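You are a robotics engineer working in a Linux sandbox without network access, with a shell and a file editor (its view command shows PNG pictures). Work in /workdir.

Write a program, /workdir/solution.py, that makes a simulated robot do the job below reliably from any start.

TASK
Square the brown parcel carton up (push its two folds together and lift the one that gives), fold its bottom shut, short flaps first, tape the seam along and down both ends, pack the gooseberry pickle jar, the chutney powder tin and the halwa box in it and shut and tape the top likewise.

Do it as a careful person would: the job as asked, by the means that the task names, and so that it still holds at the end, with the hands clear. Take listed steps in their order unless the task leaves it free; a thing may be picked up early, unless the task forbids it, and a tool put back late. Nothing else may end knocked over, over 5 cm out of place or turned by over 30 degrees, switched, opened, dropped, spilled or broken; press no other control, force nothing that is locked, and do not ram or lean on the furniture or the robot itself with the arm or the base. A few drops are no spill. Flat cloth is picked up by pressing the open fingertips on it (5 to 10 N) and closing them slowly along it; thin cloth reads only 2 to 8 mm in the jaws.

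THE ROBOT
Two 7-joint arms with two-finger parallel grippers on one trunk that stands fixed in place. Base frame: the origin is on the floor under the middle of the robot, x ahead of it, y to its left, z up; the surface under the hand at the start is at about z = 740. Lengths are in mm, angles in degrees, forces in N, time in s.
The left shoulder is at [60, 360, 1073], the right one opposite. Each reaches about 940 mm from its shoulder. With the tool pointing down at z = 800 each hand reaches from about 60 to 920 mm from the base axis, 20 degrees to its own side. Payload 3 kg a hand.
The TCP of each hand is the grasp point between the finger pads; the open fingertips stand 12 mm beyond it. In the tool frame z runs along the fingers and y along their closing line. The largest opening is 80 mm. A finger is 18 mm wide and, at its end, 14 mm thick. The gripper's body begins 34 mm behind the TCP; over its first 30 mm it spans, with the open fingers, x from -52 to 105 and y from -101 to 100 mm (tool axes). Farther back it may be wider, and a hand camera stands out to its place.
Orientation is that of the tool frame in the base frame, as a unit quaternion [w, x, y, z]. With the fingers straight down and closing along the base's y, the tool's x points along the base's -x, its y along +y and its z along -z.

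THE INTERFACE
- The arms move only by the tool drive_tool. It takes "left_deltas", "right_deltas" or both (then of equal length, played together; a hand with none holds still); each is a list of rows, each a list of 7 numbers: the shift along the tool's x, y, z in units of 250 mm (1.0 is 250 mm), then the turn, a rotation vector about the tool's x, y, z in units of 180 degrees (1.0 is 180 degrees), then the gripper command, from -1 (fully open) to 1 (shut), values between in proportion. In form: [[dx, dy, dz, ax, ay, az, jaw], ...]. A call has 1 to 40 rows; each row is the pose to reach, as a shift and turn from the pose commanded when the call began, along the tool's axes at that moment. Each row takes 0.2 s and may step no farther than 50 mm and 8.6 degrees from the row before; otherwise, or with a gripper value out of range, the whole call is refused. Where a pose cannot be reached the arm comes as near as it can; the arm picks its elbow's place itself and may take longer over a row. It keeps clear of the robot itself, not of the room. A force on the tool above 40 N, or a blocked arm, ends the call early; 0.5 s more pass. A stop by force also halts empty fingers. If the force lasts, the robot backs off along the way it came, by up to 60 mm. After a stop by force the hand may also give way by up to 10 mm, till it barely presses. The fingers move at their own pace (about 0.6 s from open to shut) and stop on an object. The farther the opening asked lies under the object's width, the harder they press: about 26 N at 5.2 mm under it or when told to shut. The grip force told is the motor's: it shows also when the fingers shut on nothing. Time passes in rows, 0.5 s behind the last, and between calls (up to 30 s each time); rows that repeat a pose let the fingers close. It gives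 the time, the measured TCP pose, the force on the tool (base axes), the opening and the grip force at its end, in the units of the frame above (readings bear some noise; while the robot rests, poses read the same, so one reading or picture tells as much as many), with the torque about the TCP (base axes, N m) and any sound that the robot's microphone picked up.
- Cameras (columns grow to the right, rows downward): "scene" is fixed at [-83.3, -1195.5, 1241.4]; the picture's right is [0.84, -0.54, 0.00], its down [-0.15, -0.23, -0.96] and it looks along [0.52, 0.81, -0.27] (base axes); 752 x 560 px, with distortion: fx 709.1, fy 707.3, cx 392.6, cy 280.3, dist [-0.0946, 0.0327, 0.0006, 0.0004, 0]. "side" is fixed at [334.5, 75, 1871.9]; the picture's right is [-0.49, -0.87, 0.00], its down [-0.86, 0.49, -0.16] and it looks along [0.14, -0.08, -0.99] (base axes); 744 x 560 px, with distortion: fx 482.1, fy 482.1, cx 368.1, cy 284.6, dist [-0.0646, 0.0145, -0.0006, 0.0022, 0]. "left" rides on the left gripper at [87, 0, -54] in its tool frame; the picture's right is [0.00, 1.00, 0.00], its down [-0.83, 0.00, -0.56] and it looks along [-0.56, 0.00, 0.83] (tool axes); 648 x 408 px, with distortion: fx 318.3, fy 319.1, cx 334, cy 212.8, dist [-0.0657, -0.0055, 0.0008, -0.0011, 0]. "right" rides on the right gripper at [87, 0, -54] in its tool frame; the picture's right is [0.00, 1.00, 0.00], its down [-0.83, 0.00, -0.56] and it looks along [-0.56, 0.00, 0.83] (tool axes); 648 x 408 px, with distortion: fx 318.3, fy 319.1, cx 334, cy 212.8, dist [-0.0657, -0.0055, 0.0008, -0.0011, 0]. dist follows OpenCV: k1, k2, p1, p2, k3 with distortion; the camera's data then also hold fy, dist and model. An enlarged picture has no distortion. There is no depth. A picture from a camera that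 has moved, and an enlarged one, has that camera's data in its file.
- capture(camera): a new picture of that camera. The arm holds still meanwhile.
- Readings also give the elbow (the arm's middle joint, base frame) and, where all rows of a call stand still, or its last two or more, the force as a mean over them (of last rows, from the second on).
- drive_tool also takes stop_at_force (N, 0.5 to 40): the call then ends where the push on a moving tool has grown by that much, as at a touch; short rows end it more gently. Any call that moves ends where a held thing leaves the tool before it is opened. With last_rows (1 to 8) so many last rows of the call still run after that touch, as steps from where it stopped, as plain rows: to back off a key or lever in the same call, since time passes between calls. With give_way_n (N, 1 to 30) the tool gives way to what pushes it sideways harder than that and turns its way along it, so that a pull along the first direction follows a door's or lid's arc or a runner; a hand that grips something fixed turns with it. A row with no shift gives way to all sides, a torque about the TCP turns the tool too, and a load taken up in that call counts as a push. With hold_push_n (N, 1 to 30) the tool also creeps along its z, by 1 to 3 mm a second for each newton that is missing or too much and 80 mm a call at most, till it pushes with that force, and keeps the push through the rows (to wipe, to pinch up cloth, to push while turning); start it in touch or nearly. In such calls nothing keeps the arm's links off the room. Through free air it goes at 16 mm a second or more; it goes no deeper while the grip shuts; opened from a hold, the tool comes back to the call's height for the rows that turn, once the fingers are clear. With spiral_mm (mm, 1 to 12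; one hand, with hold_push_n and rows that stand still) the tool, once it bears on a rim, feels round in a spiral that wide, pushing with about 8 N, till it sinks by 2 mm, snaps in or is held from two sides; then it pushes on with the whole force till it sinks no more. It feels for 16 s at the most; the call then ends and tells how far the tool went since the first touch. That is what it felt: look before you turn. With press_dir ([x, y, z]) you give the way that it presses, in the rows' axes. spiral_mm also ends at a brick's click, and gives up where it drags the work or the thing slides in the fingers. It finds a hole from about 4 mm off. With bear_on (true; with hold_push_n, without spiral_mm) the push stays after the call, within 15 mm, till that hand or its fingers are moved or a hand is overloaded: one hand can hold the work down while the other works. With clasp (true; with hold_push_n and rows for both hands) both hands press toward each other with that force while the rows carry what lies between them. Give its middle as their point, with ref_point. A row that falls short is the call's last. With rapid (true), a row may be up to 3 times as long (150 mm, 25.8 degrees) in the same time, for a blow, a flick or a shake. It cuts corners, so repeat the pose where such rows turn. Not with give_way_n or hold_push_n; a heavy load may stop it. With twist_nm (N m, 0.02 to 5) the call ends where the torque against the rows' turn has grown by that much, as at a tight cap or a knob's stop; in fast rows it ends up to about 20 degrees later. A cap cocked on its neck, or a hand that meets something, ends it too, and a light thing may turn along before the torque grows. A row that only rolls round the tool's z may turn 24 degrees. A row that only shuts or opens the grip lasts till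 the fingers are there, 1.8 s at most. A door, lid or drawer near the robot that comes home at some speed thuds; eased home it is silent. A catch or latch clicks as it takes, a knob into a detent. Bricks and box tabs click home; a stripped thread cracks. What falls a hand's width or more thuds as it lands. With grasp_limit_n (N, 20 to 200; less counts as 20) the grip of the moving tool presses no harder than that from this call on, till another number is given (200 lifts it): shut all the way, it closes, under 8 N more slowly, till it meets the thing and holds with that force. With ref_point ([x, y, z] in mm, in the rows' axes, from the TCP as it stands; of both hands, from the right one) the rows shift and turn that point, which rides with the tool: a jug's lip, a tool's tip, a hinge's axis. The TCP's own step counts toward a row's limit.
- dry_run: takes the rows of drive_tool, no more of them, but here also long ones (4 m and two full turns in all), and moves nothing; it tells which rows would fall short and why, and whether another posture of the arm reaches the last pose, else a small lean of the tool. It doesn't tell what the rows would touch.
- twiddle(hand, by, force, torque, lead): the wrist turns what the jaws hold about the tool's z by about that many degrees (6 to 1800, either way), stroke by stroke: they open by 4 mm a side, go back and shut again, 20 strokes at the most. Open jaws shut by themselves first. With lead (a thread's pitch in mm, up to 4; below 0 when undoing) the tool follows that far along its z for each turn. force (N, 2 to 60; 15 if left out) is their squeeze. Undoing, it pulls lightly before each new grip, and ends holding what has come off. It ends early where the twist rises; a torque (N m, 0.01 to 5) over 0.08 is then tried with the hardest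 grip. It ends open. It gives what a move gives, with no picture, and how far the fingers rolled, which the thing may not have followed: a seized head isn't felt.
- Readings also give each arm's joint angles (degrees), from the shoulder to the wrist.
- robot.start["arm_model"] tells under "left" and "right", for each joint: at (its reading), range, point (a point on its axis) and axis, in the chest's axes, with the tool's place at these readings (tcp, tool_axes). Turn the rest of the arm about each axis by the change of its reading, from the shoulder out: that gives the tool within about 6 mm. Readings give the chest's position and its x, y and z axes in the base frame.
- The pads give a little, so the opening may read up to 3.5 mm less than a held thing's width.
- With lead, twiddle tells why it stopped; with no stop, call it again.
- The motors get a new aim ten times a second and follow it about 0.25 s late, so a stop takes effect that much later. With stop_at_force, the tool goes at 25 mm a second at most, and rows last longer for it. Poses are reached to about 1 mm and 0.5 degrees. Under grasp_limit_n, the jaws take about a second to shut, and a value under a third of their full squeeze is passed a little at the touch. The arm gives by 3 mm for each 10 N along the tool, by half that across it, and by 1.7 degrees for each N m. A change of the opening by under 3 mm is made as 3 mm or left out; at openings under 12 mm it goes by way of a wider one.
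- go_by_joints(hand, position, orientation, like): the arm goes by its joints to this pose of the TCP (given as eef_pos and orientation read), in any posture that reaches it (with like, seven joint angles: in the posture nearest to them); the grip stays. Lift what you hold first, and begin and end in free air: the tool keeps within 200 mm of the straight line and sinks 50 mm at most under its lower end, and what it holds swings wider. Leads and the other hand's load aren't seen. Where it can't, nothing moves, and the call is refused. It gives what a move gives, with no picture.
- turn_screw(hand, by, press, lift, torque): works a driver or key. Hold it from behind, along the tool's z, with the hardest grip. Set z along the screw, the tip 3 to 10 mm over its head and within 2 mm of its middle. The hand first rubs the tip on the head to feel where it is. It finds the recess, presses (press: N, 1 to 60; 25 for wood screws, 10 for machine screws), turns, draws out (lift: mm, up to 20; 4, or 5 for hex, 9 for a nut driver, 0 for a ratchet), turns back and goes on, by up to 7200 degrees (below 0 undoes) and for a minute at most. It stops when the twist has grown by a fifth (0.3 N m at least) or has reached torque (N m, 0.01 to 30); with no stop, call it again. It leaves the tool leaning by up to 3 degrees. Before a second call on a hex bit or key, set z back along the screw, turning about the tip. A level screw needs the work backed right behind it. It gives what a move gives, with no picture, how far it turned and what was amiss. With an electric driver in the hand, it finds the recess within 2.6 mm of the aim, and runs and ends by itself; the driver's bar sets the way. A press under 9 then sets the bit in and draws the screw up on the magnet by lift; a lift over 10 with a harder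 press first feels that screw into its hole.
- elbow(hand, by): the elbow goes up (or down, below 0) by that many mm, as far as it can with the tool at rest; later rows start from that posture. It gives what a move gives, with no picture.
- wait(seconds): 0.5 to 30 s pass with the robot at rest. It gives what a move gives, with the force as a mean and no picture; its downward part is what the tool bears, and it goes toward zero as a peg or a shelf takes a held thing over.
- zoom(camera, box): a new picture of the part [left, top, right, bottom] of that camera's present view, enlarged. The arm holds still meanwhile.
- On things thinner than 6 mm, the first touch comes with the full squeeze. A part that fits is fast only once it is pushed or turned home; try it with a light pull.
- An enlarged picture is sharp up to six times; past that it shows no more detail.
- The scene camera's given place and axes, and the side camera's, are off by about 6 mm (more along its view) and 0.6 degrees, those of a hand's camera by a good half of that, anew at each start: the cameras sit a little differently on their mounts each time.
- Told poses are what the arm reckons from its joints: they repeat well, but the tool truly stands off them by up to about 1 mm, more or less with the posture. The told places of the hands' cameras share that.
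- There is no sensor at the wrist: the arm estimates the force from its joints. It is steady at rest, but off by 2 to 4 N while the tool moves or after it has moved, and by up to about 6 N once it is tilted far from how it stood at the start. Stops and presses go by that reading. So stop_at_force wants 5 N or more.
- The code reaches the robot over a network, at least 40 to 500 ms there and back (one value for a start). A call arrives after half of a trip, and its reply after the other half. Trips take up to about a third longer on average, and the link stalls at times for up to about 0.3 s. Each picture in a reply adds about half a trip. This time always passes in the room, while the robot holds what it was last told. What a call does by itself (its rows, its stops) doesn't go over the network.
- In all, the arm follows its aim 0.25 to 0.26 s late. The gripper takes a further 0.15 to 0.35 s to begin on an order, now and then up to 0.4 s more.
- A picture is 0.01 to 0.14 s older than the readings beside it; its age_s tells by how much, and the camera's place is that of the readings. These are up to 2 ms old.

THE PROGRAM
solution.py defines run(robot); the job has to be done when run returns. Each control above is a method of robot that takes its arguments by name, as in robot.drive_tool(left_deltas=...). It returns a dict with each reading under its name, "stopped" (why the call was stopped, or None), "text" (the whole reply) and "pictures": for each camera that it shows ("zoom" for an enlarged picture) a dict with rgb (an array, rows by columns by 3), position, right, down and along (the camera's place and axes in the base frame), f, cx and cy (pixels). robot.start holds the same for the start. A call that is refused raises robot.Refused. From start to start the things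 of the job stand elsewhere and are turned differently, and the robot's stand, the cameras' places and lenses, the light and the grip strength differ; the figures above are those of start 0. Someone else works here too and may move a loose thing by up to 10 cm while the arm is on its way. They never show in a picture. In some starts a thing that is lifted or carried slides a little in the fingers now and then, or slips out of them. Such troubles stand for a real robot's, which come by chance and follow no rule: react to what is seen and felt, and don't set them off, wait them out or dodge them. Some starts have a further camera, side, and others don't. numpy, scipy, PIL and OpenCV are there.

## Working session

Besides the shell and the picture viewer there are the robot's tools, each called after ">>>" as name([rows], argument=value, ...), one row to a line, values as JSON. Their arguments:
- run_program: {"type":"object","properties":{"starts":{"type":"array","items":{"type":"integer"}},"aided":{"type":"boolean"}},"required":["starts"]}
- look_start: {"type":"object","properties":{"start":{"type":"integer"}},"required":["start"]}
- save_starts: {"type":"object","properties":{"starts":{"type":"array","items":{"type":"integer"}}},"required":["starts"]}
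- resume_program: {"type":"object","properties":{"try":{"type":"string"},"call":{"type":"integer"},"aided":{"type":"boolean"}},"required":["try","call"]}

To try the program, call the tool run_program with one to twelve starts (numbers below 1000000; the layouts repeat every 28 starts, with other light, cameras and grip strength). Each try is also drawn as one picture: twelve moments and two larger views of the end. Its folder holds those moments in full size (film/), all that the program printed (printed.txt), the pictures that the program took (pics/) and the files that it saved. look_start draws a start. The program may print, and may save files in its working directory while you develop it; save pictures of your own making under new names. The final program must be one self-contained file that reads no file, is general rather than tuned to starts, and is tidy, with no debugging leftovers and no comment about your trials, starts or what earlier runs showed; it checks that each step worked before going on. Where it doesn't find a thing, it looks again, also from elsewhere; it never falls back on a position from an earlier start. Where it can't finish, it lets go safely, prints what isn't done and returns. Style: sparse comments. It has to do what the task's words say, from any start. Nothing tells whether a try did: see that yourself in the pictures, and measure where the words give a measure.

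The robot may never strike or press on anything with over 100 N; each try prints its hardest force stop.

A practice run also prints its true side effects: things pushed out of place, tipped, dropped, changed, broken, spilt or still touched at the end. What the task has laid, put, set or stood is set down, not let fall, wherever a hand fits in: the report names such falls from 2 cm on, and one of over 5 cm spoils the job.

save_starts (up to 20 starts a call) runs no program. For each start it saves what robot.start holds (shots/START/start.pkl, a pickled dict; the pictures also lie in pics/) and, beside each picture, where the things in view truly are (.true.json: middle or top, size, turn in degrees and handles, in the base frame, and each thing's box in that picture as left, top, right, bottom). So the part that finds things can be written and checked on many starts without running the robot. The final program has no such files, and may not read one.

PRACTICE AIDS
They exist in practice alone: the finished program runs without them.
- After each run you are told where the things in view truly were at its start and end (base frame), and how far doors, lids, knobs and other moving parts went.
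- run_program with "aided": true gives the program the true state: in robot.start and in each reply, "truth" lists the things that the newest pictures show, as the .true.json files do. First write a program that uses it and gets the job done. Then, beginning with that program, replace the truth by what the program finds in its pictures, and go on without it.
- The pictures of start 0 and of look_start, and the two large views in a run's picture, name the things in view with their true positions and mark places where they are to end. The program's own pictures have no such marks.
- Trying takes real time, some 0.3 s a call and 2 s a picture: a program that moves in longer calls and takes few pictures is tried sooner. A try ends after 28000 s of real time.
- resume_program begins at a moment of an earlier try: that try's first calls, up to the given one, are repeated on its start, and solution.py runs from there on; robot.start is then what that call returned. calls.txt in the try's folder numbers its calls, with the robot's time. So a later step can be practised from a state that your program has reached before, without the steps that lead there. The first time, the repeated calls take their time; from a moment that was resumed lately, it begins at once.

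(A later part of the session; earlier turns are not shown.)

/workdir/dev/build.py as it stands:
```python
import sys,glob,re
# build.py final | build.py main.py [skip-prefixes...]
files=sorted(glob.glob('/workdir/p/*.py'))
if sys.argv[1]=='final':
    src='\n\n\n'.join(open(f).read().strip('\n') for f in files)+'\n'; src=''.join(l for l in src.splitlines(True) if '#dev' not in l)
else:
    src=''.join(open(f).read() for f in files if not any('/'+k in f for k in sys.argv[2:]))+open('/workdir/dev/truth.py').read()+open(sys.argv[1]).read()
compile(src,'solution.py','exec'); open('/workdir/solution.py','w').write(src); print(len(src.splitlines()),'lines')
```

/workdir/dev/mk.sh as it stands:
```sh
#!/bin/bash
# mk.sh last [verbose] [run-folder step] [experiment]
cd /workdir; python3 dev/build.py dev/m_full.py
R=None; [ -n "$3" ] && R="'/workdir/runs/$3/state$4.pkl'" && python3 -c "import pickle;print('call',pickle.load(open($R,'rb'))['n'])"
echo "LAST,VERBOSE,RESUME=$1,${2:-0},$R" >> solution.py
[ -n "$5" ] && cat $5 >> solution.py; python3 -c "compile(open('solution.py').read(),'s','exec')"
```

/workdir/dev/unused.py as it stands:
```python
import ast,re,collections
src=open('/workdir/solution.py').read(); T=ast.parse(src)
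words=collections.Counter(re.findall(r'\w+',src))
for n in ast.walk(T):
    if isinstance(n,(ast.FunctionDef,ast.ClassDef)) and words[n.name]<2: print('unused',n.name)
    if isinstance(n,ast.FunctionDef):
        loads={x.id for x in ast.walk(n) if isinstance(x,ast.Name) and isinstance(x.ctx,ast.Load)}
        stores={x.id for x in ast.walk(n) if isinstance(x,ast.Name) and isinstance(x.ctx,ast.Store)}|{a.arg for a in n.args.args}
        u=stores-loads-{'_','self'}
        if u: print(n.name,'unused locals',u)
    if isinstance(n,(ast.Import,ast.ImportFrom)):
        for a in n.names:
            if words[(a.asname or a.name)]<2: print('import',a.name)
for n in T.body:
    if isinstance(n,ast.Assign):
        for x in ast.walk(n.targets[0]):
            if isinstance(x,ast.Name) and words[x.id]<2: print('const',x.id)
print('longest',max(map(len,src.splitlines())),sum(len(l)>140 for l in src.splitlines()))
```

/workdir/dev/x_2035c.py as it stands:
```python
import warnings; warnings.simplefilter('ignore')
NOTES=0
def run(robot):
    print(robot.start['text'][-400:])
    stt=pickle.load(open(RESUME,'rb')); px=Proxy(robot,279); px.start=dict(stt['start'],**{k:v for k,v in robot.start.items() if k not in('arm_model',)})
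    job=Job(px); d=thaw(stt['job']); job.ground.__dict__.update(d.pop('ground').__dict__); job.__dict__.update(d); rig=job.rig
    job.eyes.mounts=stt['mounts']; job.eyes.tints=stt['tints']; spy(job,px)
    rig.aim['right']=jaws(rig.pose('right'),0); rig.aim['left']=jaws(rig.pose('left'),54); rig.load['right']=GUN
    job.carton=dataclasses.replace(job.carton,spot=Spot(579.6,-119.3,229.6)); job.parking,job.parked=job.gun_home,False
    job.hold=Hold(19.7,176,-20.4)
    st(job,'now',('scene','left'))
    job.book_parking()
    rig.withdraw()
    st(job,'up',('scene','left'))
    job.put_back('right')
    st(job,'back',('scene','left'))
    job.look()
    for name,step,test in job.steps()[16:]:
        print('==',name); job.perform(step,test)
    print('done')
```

View /workdir/runs/145_start2035/film.png

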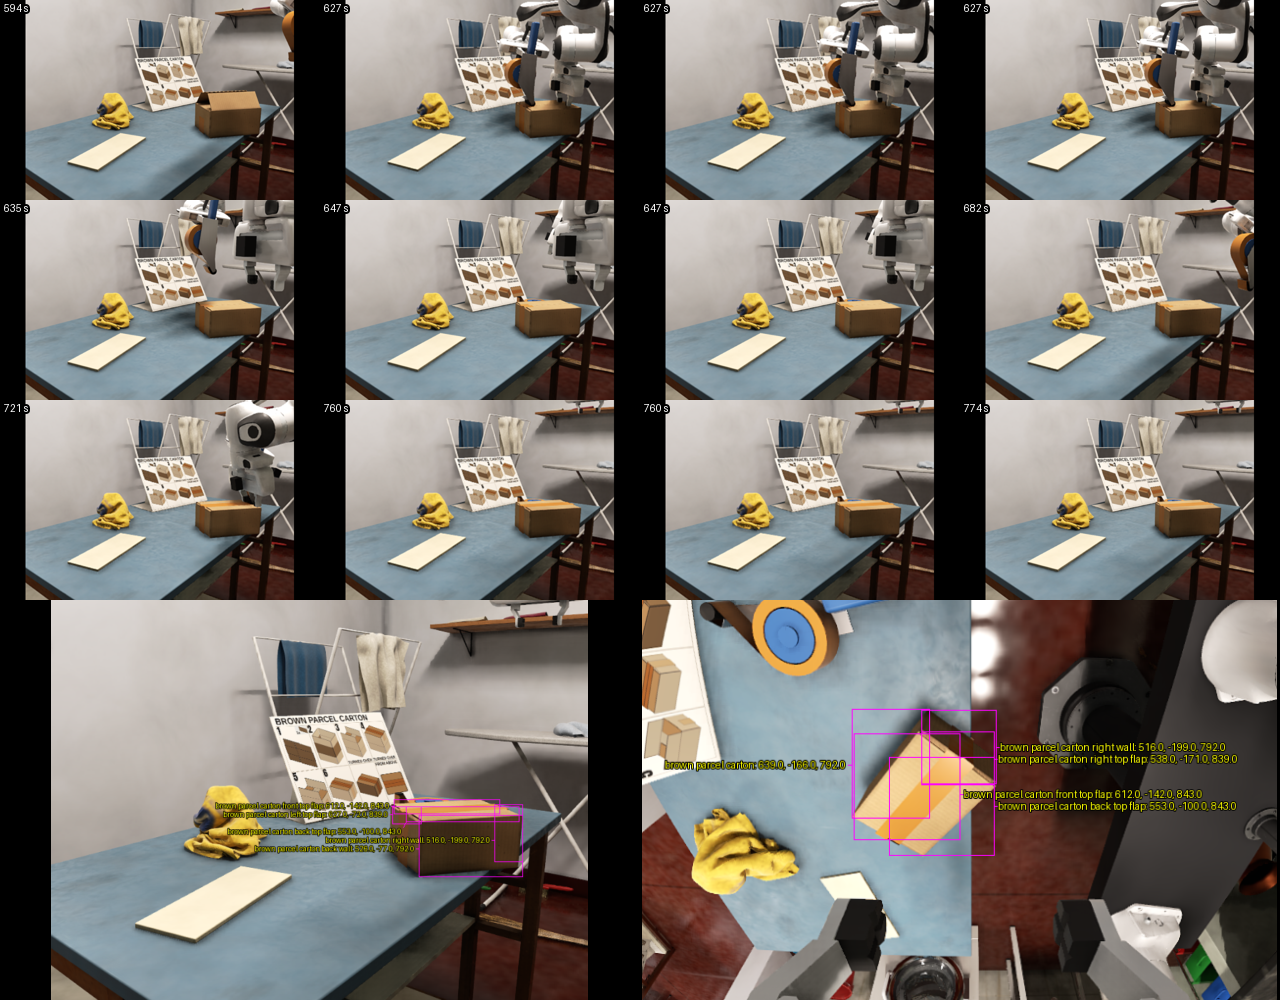

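```bash
cd /workdir && cat runs/141_start2035/log.txt runs/141_start2035/printed.txt 2>/dev/null | cut -c1-260 | head -40; sed -n 266,284p runs/141_start2035/calls.txt; echo; sed -n 266,284p runs/145_start2035/calls.txt
```

```text
box (588.5,-105.1,227.8) edge 490
  #283 now R(-56,23,-9) FR[-1.6  1.3 -0.6] FL[-1.7  2.1 -0.6] T0.29 w22.0 hold(12.9,187.9,-20.4) y[17.9  0.6] (59.8,7.0,-2.2) bt=90 ft=90 
   #285 MOVED blue tape  by[-10.  -2.   8.] to[640. -47. 992.] [830.0, 1153.0]
  #286 s-50 R(-50,-1,-3) FR[-3.7 -0.9 -1.6] FL[-1.8  0.7  0.1] T0.33 w22.0 hold(13.1,187.4,-19.9) y[17.4 -0.5] (64.6,6.7,-1.8) bt=90 ft=90 
   #288 MOVED gooseberry by[-15. -14.   0.] to[ 486. -206.  781.] [747.0, 815.0]
   #288 MOVED chutney po by[-13. -16.   0.] to[ 591. -135.  782.] [747.0, 817.0]
   #288 MOVED halwa box by[-14. -15.   0.] to[ 535. -171.  777.] [747.0, 807.0]
   #288 MOVED blue tape  by[-15. -18.   0.] to[625. -65. 992.] [830.0, 1154.0]
  #289 s-29 R(-29,-1,-3) FR[-4.4  0.3  0.7] FL[-1.9  0.4  0.1] T0.07 w22.0 hold(13.1,187.6,-20.0) y[17.4 -0.1] (84.7,6.1,-3.0) bt=90 ft=90 
   #291 MOVED gooseberry by[-12. -14.   0.] to[ 474. -220.  781.] [747.0, 815.0]
   #291 MOVED chutney po by[-13. -14.   0.] to[ 578. -149.  782.] [747.0, 817.0]
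   #291 MOVED halwa box by[-13. -14.   0.] to[ 522. -185.  777.] [747.0, 807.0]
   #291 MOVED blue tape  by[-15. -17.   3.] to[610. -82. 995.] [832.0, 1157.0]
  #292 s-8 R(-9,1,-1) FR[-5.  -1.3  1. ] FL[-1.9  1.1  0.5] T0.08 w22.0 hold(12.6,187.3,-19.7) y[17.7 -0.2] (103.8,6.4,-2.7) bt=90 ft=90 
   #294 MOVED gooseberry by[-16. -16.   0.] to[ 458. -236.  781.] [747.0, 815.0]
   #294 MOVED chutney po by[-15. -16.   0.] to[ 563. -165.  782.] [747.0, 817.0]
   #294 MOVED halwa box by[-15. -16.   0.] to[ 507. -201.  777.] [747.0, 807.0]
   #294 MOVED blue tape  by[-16. -19.   2.] to[ 594. -101.  997.] [834.0, 1160.0]
  #295 s13 R(15,1,1) FR[-3.9 -0.2 -1.5] FL[-1.8  0.9  0.3] T-0.08 w22.0 hold(12.9,187.7,-19.7) y[18.  -0.4] (125.8,6.2,-3.3) bt=90 ft=90 
   #296 t639 drive  6 L[2.  1.  0.4] 53 R[ 2.5  1.2 -1.8] 22 heard: snap 
   #297 MOVED gooseberry by[ -40.    9. -319.] to[ 418. -227.  462.] [422.0, 502.0]
   #297 MOVED chutney po by[-172.  -38. -153.] to[ 391. -203.  629.] [585.0, 674.0]
   #297 MOVED halwa box by[ -94.  -10. -235.] to[ 413. -211.  542.] [497.0, 587.0]
   #297 MOVED blue tape  by[-17. -18.   0.] to[ 577. -119.  997.] [833.0, 1160.0]
   #298 MOVED gooseberry by[  -1.   16. -313.] to[ 417. -211.  149.] [98.0, 199.0]
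   #298 MOVED chutney po by[ -78.  -21. -342.] to[ 313. -224.  287.] [237.0, 336.0]
   #298 MOVED halwa box by[ -42.    1. -325.] to[ 371. -210.  217.] [169.0, 265.0]
  #298 s34 R(37,1,1) FR[-2.6  1.  -1.8] FL[-2.1  0.8  0.4] T-0.38 w22.0 hold(12.8,187.5,-19.6) y[18.1 -0.2] (244.5,-65.4,122.3)  snap
   #299 t641 drive  6 L[1.9 0.9 0.3] 53 R[0.  0.8 0.5] 22 heard: thud, thud, thud 
   #300 MOVED gooseberry by[-116. -110. -108.] to[ 301. -321.   41.] [7.0, 76.0]
   #300 MOVED chutney po by[ -87.  -23. -245.] to[ 226. -247.   42.] [7.0, 77.0]
   #300 MOVED halwa box by[ -97.  -31. -179.] to[ 274. -241.   38.] [7.0, 68.0]
   #300 MOVED blue tape  by[-16. -17.  -1.] to[ 561. -136.  996.] [832.0, 1161.0]
  #301 s55 R(53,-0,-1) FR[-0.6 -0.5  0.5] FL[-1.9  0.8  0.3] T-0.32 w22.0 hold(13.3,188.5,-20.1) y[17.9  0.5]  thud, thud, thud
   #303 MOVED blue tape  by[-18. -20.   1.] to[ 543. -156.  997.] [832.0, 1162.0]
  #304 s76 R(75,1,0) FR[-1.7 -0.5 -1.7] FL[-2.2  0.7  0.5] T-0.37 w22.0 hold(12.7,187.7,-19.6) y[17. -0.]  
266 596.6 s drive_tool
267 597.6 s wait
268 597.7 s capture
269 607.1 s drive_tool
270 612.3 s drive_tool
271 616.3 s drive_tool
272 617.0 s drive_tool
273 618.3 s drive_tool
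274 619.4 s drive_tool
275 620.7 s drive_tool
276 621.6 s drive_tool
277 622.9 s drive_tool
278 624.5 s drive_tool
279 626.6 s drive_tool
280 629.2 s drive_tool
281 629.2 s capture
282 629.4 s capture
283 629.5 s capture
284 631.1 s drive_tool

266 596.6 s drive_tool
267 597.6 s wait
268 597.7 s capture
269 607.1 s drive_tool
270 612.3 s drive_tool
271 616.3 s drive_tool
272 617.0 s drive_tool
273 618.3 s drive_tool
274 619.4 s drive_tool
275 620.7 s drive_tool
276 621.6 s drive_tool
277 623.1 s drive_tool
278 624.7 s drive_tool
279 626.8 s drive_tool
280 626.9 s capture
281 627.0 s capture
282 629.8 s drive_tool
283 631.3 s drive_tool
284 635.1 s drive_tool
```

```bash
cd /workdir && sed -i 's/Proxy(robot,279)/Proxy(robot,280)/' dev/x_2035c.py && dev/mk.sh 17 0 140_start2035 16 dev/x_2035c.py
```

```text
2166 lines
call 252
```

>>> resume_program(try="141_start2035", call=280, aided=true)

```text
start 2035: the program ran to its end; ended at 799 s after 86 calls; force stops 0; side effects: none; picture: runs/146_start2035/film.png
truly, at the start (base frame, mm): brown parcel carton middle [697.0, -32.0, 742.0], turned -101.0 degrees; gooseberry pickle jar middle [813.0, 200.0, 782.0], turned 13.0 degrees; brown parcel carton inside top [653.0, -23.0, 813.0], turned -101.0 degrees; chutney powder tin middle [793.0, 288.0, 783.0], turned 13.0 degrees; halwa box middle [773.0, 376.0, 778.0], turned 13.0 degrees; brown parcel carton back bottom flap middle [586.0, -153.0, 751.0], turned to 0.0 degrees (shut 90.0, open 0.0); brown parcel carton right bottom flap middle [584.0, -183.0, 744.0], turned to -0.0 degrees (shut 90.0, open 0.0); brown parcel carton back wall middle [670.0, -169.0, 751.0], turned to 178.0 degrees (shut 90.0, open 0.0); brown parcel carton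 front bottom flap middle [612.0, -15.0, 742.0], turned to 0.0 degrees (shut 90.0, open 0.0); brown parcel carton left bottom flap middle [622.0, 14.0, 748.0], turned to 0.0 degrees (shut 90.0, open 0.0); brown parcel carton back top flap middle [755.0, -186.0, 751.0], turned to 0.0 degrees (shut 90.0, open 0.0); brown parcel carton left wall middle [703.0, -2.0, 748.0], turned to 2.0 degrees (shut 90.0, open 0.0); blue tape gun middle [720.0, -380.0, 769.0], turned 10.0 degrees; brown parcel carton front top flap middle [782.0, -48.0, 742.0], turned to 0.0 degrees (shut 90.0, open 0.0); brown parcel carton left top flap middle [784.0, -18.0, 748.0], turned to 0.0 degrees (shut 90.0, open 0.0); food board middle [793.0, 288.0, 744.0], turned 13.0 degrees
truly, at the end (base frame, mm): brown parcel carton middle [648.0, -165.0, 792.0], turned -137.0 degrees; brown parcel carton right top flap middle [547.0, -159.0, 839.0], turned to 89.8 degrees (shut 90.0, open 0.0); brown parcel carton back top flap middle [570.0, -90.0, 843.0], turned to 90.0 degrees (shut 90.0, open 0.0); brown parcel carton front top flap middle [624.0, -139.0, 843.0], turned to 90.1 degrees (shut 90.0, open 0.0); brown parcel carton left top flap middle [646.0, -70.0, 839.0], turned to 89.8 degrees (shut 90.0, open 0.0); brown parcel carton right wall middle [522.0, -184.0, 792.0], turned to 87.2 degrees (shut 90.0, open 0.0); brown parcel carton back wall middle [545.0, -64.0, 792.0], turned to 92.8 degrees (shut 90.0, open 0.0)
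truly, parts that move: brown parcel carton back bottom flap turns from 90 (shut) to 0 (open) degrees: 0 at the start, 0 to 90 on the way, 90 at the end; brown parcel carton right bottom flap turns from 90 (shut) to 0 (open) degrees: -0 at the start, -0 to -0 on the way, -0 at the end; brown parcel carton back wall turns from 90 (shut) to 0 (open) degrees: 178 at the start, 92.8 to 178 on the way, 92.8 at the end; brown parcel carton front bottom flap turns from 90 (shut) to 0 (open) degrees: 0 at the start, 0 to 0 on the way, 0 at the end; brown parcel carton left bottom flap turns from 90 (shut) to 0 (open) degrees: 0 at the start, 0 to 0 on the way, 0 at the end; brown parcel carton back top flap turns from 90 (shut) to 0 (open) degrees: 0 at the start, 0 to 90 on the way, 90 at the end; brown parcel carton left wall turns from 90 (shut) to 0 (open) degrees: 2 at the start, 2 to 87.2 on the way, 87.2 at the end; brown parcel carton front top flap turns from 90 (shut) to 0 (open) degrees: 0 at the start, 0 to 90.2 on the way, 90.1 at the end
```

```bash
cd /workdir && cat runs/146_start2035/log.txt runs/146_start2035/printed.txt 2>/dev/null | grep -v MOVED | cut -c1-200 | sed -n 10,60p
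```

```text
chest axes: [[1.0, 0.0, -0.0002], [0.0, 1.0, 0.0], [0.0002, 0.0, 1.0]]
  #282 now R(-72,22,-9) FR[-1.5  1.3 -0.6] FL[-1.7  2.1 -0.6] T0.27 w22.0 hold(12.9,187.9,-20.4) y[17.9  0.6] (43.4,2.7,-4.0) bt=90 ft=90 
   #284 t633 drive  5 L[0.2 0.8 0.8] 67 R[ 0.7  1.2 -2. ] 22 heard: snap 
  #287 up R(-71,23,123) FR[-0.7 -1.5 -1.3] FL[-2.2  1.5 -0.7] T-0.38 w22.0 hold(12.8,187.9,-20.0) y[17.3  0.6] (43.8,3.0,-3.8) bt=90 ft=90 snap
  #294 back R(20,415,-76) FR[-0.3 -1.2  0.3] FL[-2.2  1.8 -1.5] T-0.20 w56.0 hold(19.6,190.6,-269.9) y[17.3  0.4] (43.8,3.0,-3.8) bt=90 ft=90 
  #299 fit (551.9,-153.7,225.9) th93 up s92/32 l30/85 q0.90 from(-44.0,-4.1,3.7) err(0.2,-1.7,0.1) true th87 up bt=90 ft=90 lt=90 rt=90
== tape the top
  #307 fit (593.1,-113.0,223.5) th92 up s92/23 l23/85 q0.91 from(0.1,-4.3,2.5) err(0.5,-1.9,0.3) true th87 up bt=90 ft=90 lt=90 rt=90
gun False 0.93 0.85 [1.]
  #311 gun ('(731.5,-379.7,9.3)', False) (-1.8,-1.4,-0.7) [733.0, -378.0, 769.0]
   #316 t699 go_by left 0 L[2.4 2.  0.1] 70 R[ 0.3 -1.1 -3.2] 22   q[  20.  -14.    3.  117.   35.   85. -105.]
   #317 t702 go_by right 0 L[ 2.4  0.7 -0.6] 70 R[ 1.7  1.  -2.2] 22   q[-46. -19.  23. 132.  46. 131.   4.]
hold [ 18.  178.7  -0.1] 244 314
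   #326 t725 drive  3 L[-1.6  2.6  8.7] 54 R[ 1.5  1.  -1.8] 22 heard: rip 
   #328 t727 drive  3 L[-1.6  2.1  9.2] 54 R[ 1.3  1.3 -2.2] 22 heard: rip 
   #330 t729 drive  3 L[-0.9  2.4  8.2] 54 R[ 2.   1.1 -1.9] 22 heard: rip 
   #332 t733 drive  9 L[-1.3  1.9  8.7] 53 R[1.1 1.3 4.4] 22 heard: rip, rip 
   #334 t744 drive  40 L[ 1.3  1.4 -0.6] 53 R[1.6 1.  7.9] 22 heard: rip, rip, rip, rip, rip 
   #338 t755 drive  3 L[-0.8  3.1 10.8] 53 R[-3.4 -2.7 -0.1] 22 heard: rip 
   #339 t756 drive  6 L[ 1.9  3.6 10.1] 53 R[-3.7 -4.   1. ] 22 heard: rip 
   #340 t758 drive  7 L[ 2.7  4.1 10. ] 53 R[-6.3 -4.8  1.3] 22 heard: rip 
   #341 t762 drive  15 L[2.6 3.5 9.7] 53 R[ 2.2  0.6 -1.8] 22 heard: snap 
  #352 fit (595.6,-113.5,223.3) th92 up s90/90 l90/103 q0.92 from(1.5,-2.1,0.2) err(0.2,-1.9,0.3) true th87 up bt=90 ft=90 lt=90 rt=90
seam [0.7 0.7 1. ]
== lay the tape gun aside
gun False 0.87 0.92 [1.]
  #361 gun ('(720.0,-383.7,9.1)', False) (-2.3,-1.4,0.1) [722.0, -382.0, 769.0]
  #366 fit (595.5,-113.6,223.3) th92 up s90/90 l91/103 q0.92 from(-0.1,0.0,0.0) err(0.3,-1.9,0.3) true th87 up bt=90 ft=90 lt=90 rt=90
done
```

```bash
cd /workdir && python3 dev/build.py final && python3 dev/unused.py; cp solution.py final5.py; wc -l solution.py; awk 'length>140' solution.py | wc -l; grep -n "#dev\|pickle\.\|open(\|truth" solution.py; diff final4.py final5.py | head -70
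```

```text
2002 lines
longest 140 0
2002 solution.py
0
1699:    def push_open(self):
763c763
<             before = [at(0, 70, lean, 3, 0, 30, 70), at(0, 70, lean, 3, 0, 22), at(0, 70, lean, 3), at(15, 70, lean, 0)]
---
>             before = [at(0, 70, lean, -1, 0, 30, 70), at(0, 70, lean, -1, 0, 22), at(0, 70, lean, -1), at(15, 70, lean, -1)]
1081c1081,1082
<                       'red': (cool / 2 + green < -1.05) & (light > 15), 'warm': warm}
---
>                       'red': (cool / 2 + green < -1.05) & (light > 15), 'warm': warm,
>                       'bright blue': (cool > np.interp(smooth[..., 2], [200, 245], [0.4, 0.12])) & (light > 25)}
1363c1364
<         blue = opened(view.masks['blue'], 5).astype(np.uint8)
---
>         blue = opened(view.masks['bright blue'], 5).astype(np.uint8)
1584c1585,1586
<         self.items, self.stands, self.rests, self.views, self.hold, self.parked = {}, [], {}, [], Hold(), False
---
>         self.items, self.stands, self.rests, self.views = {}, [], {}, []
>         self.hold, self.unseen, self.parked = Hold(), 0, False
1799a1802,1808
>     def check_hold(self):
>         """See how the gun sits in the fingers. It is taken anew if it has slid sideways, and once if it cannot be made out."""
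>         seen = self.eyes.hold(self.eyes.take(['left'])[0], self.rig.pose('right'))
>         self.hold, self.unseen = seen or self.hold, 0 if seen else self.unseen + 1
>         if abs(self.hold.above) > 8 or self.unseen == 1:
>             raise Blocked('the tape gun does not sit well in the fingers')
> 
1824c1833
<         self.hold = self.eyes.hold(self.eyes.take(['left'])[0], rig.pose('right')) or self.hold
---
>         self.check_hold()
1832c1841,1842
<         roll('begin', UP, 10, 9)
---
>         if not roll('begin', UP, 10, 9):
>             raise Blocked('the tape does not come off the roll')
```

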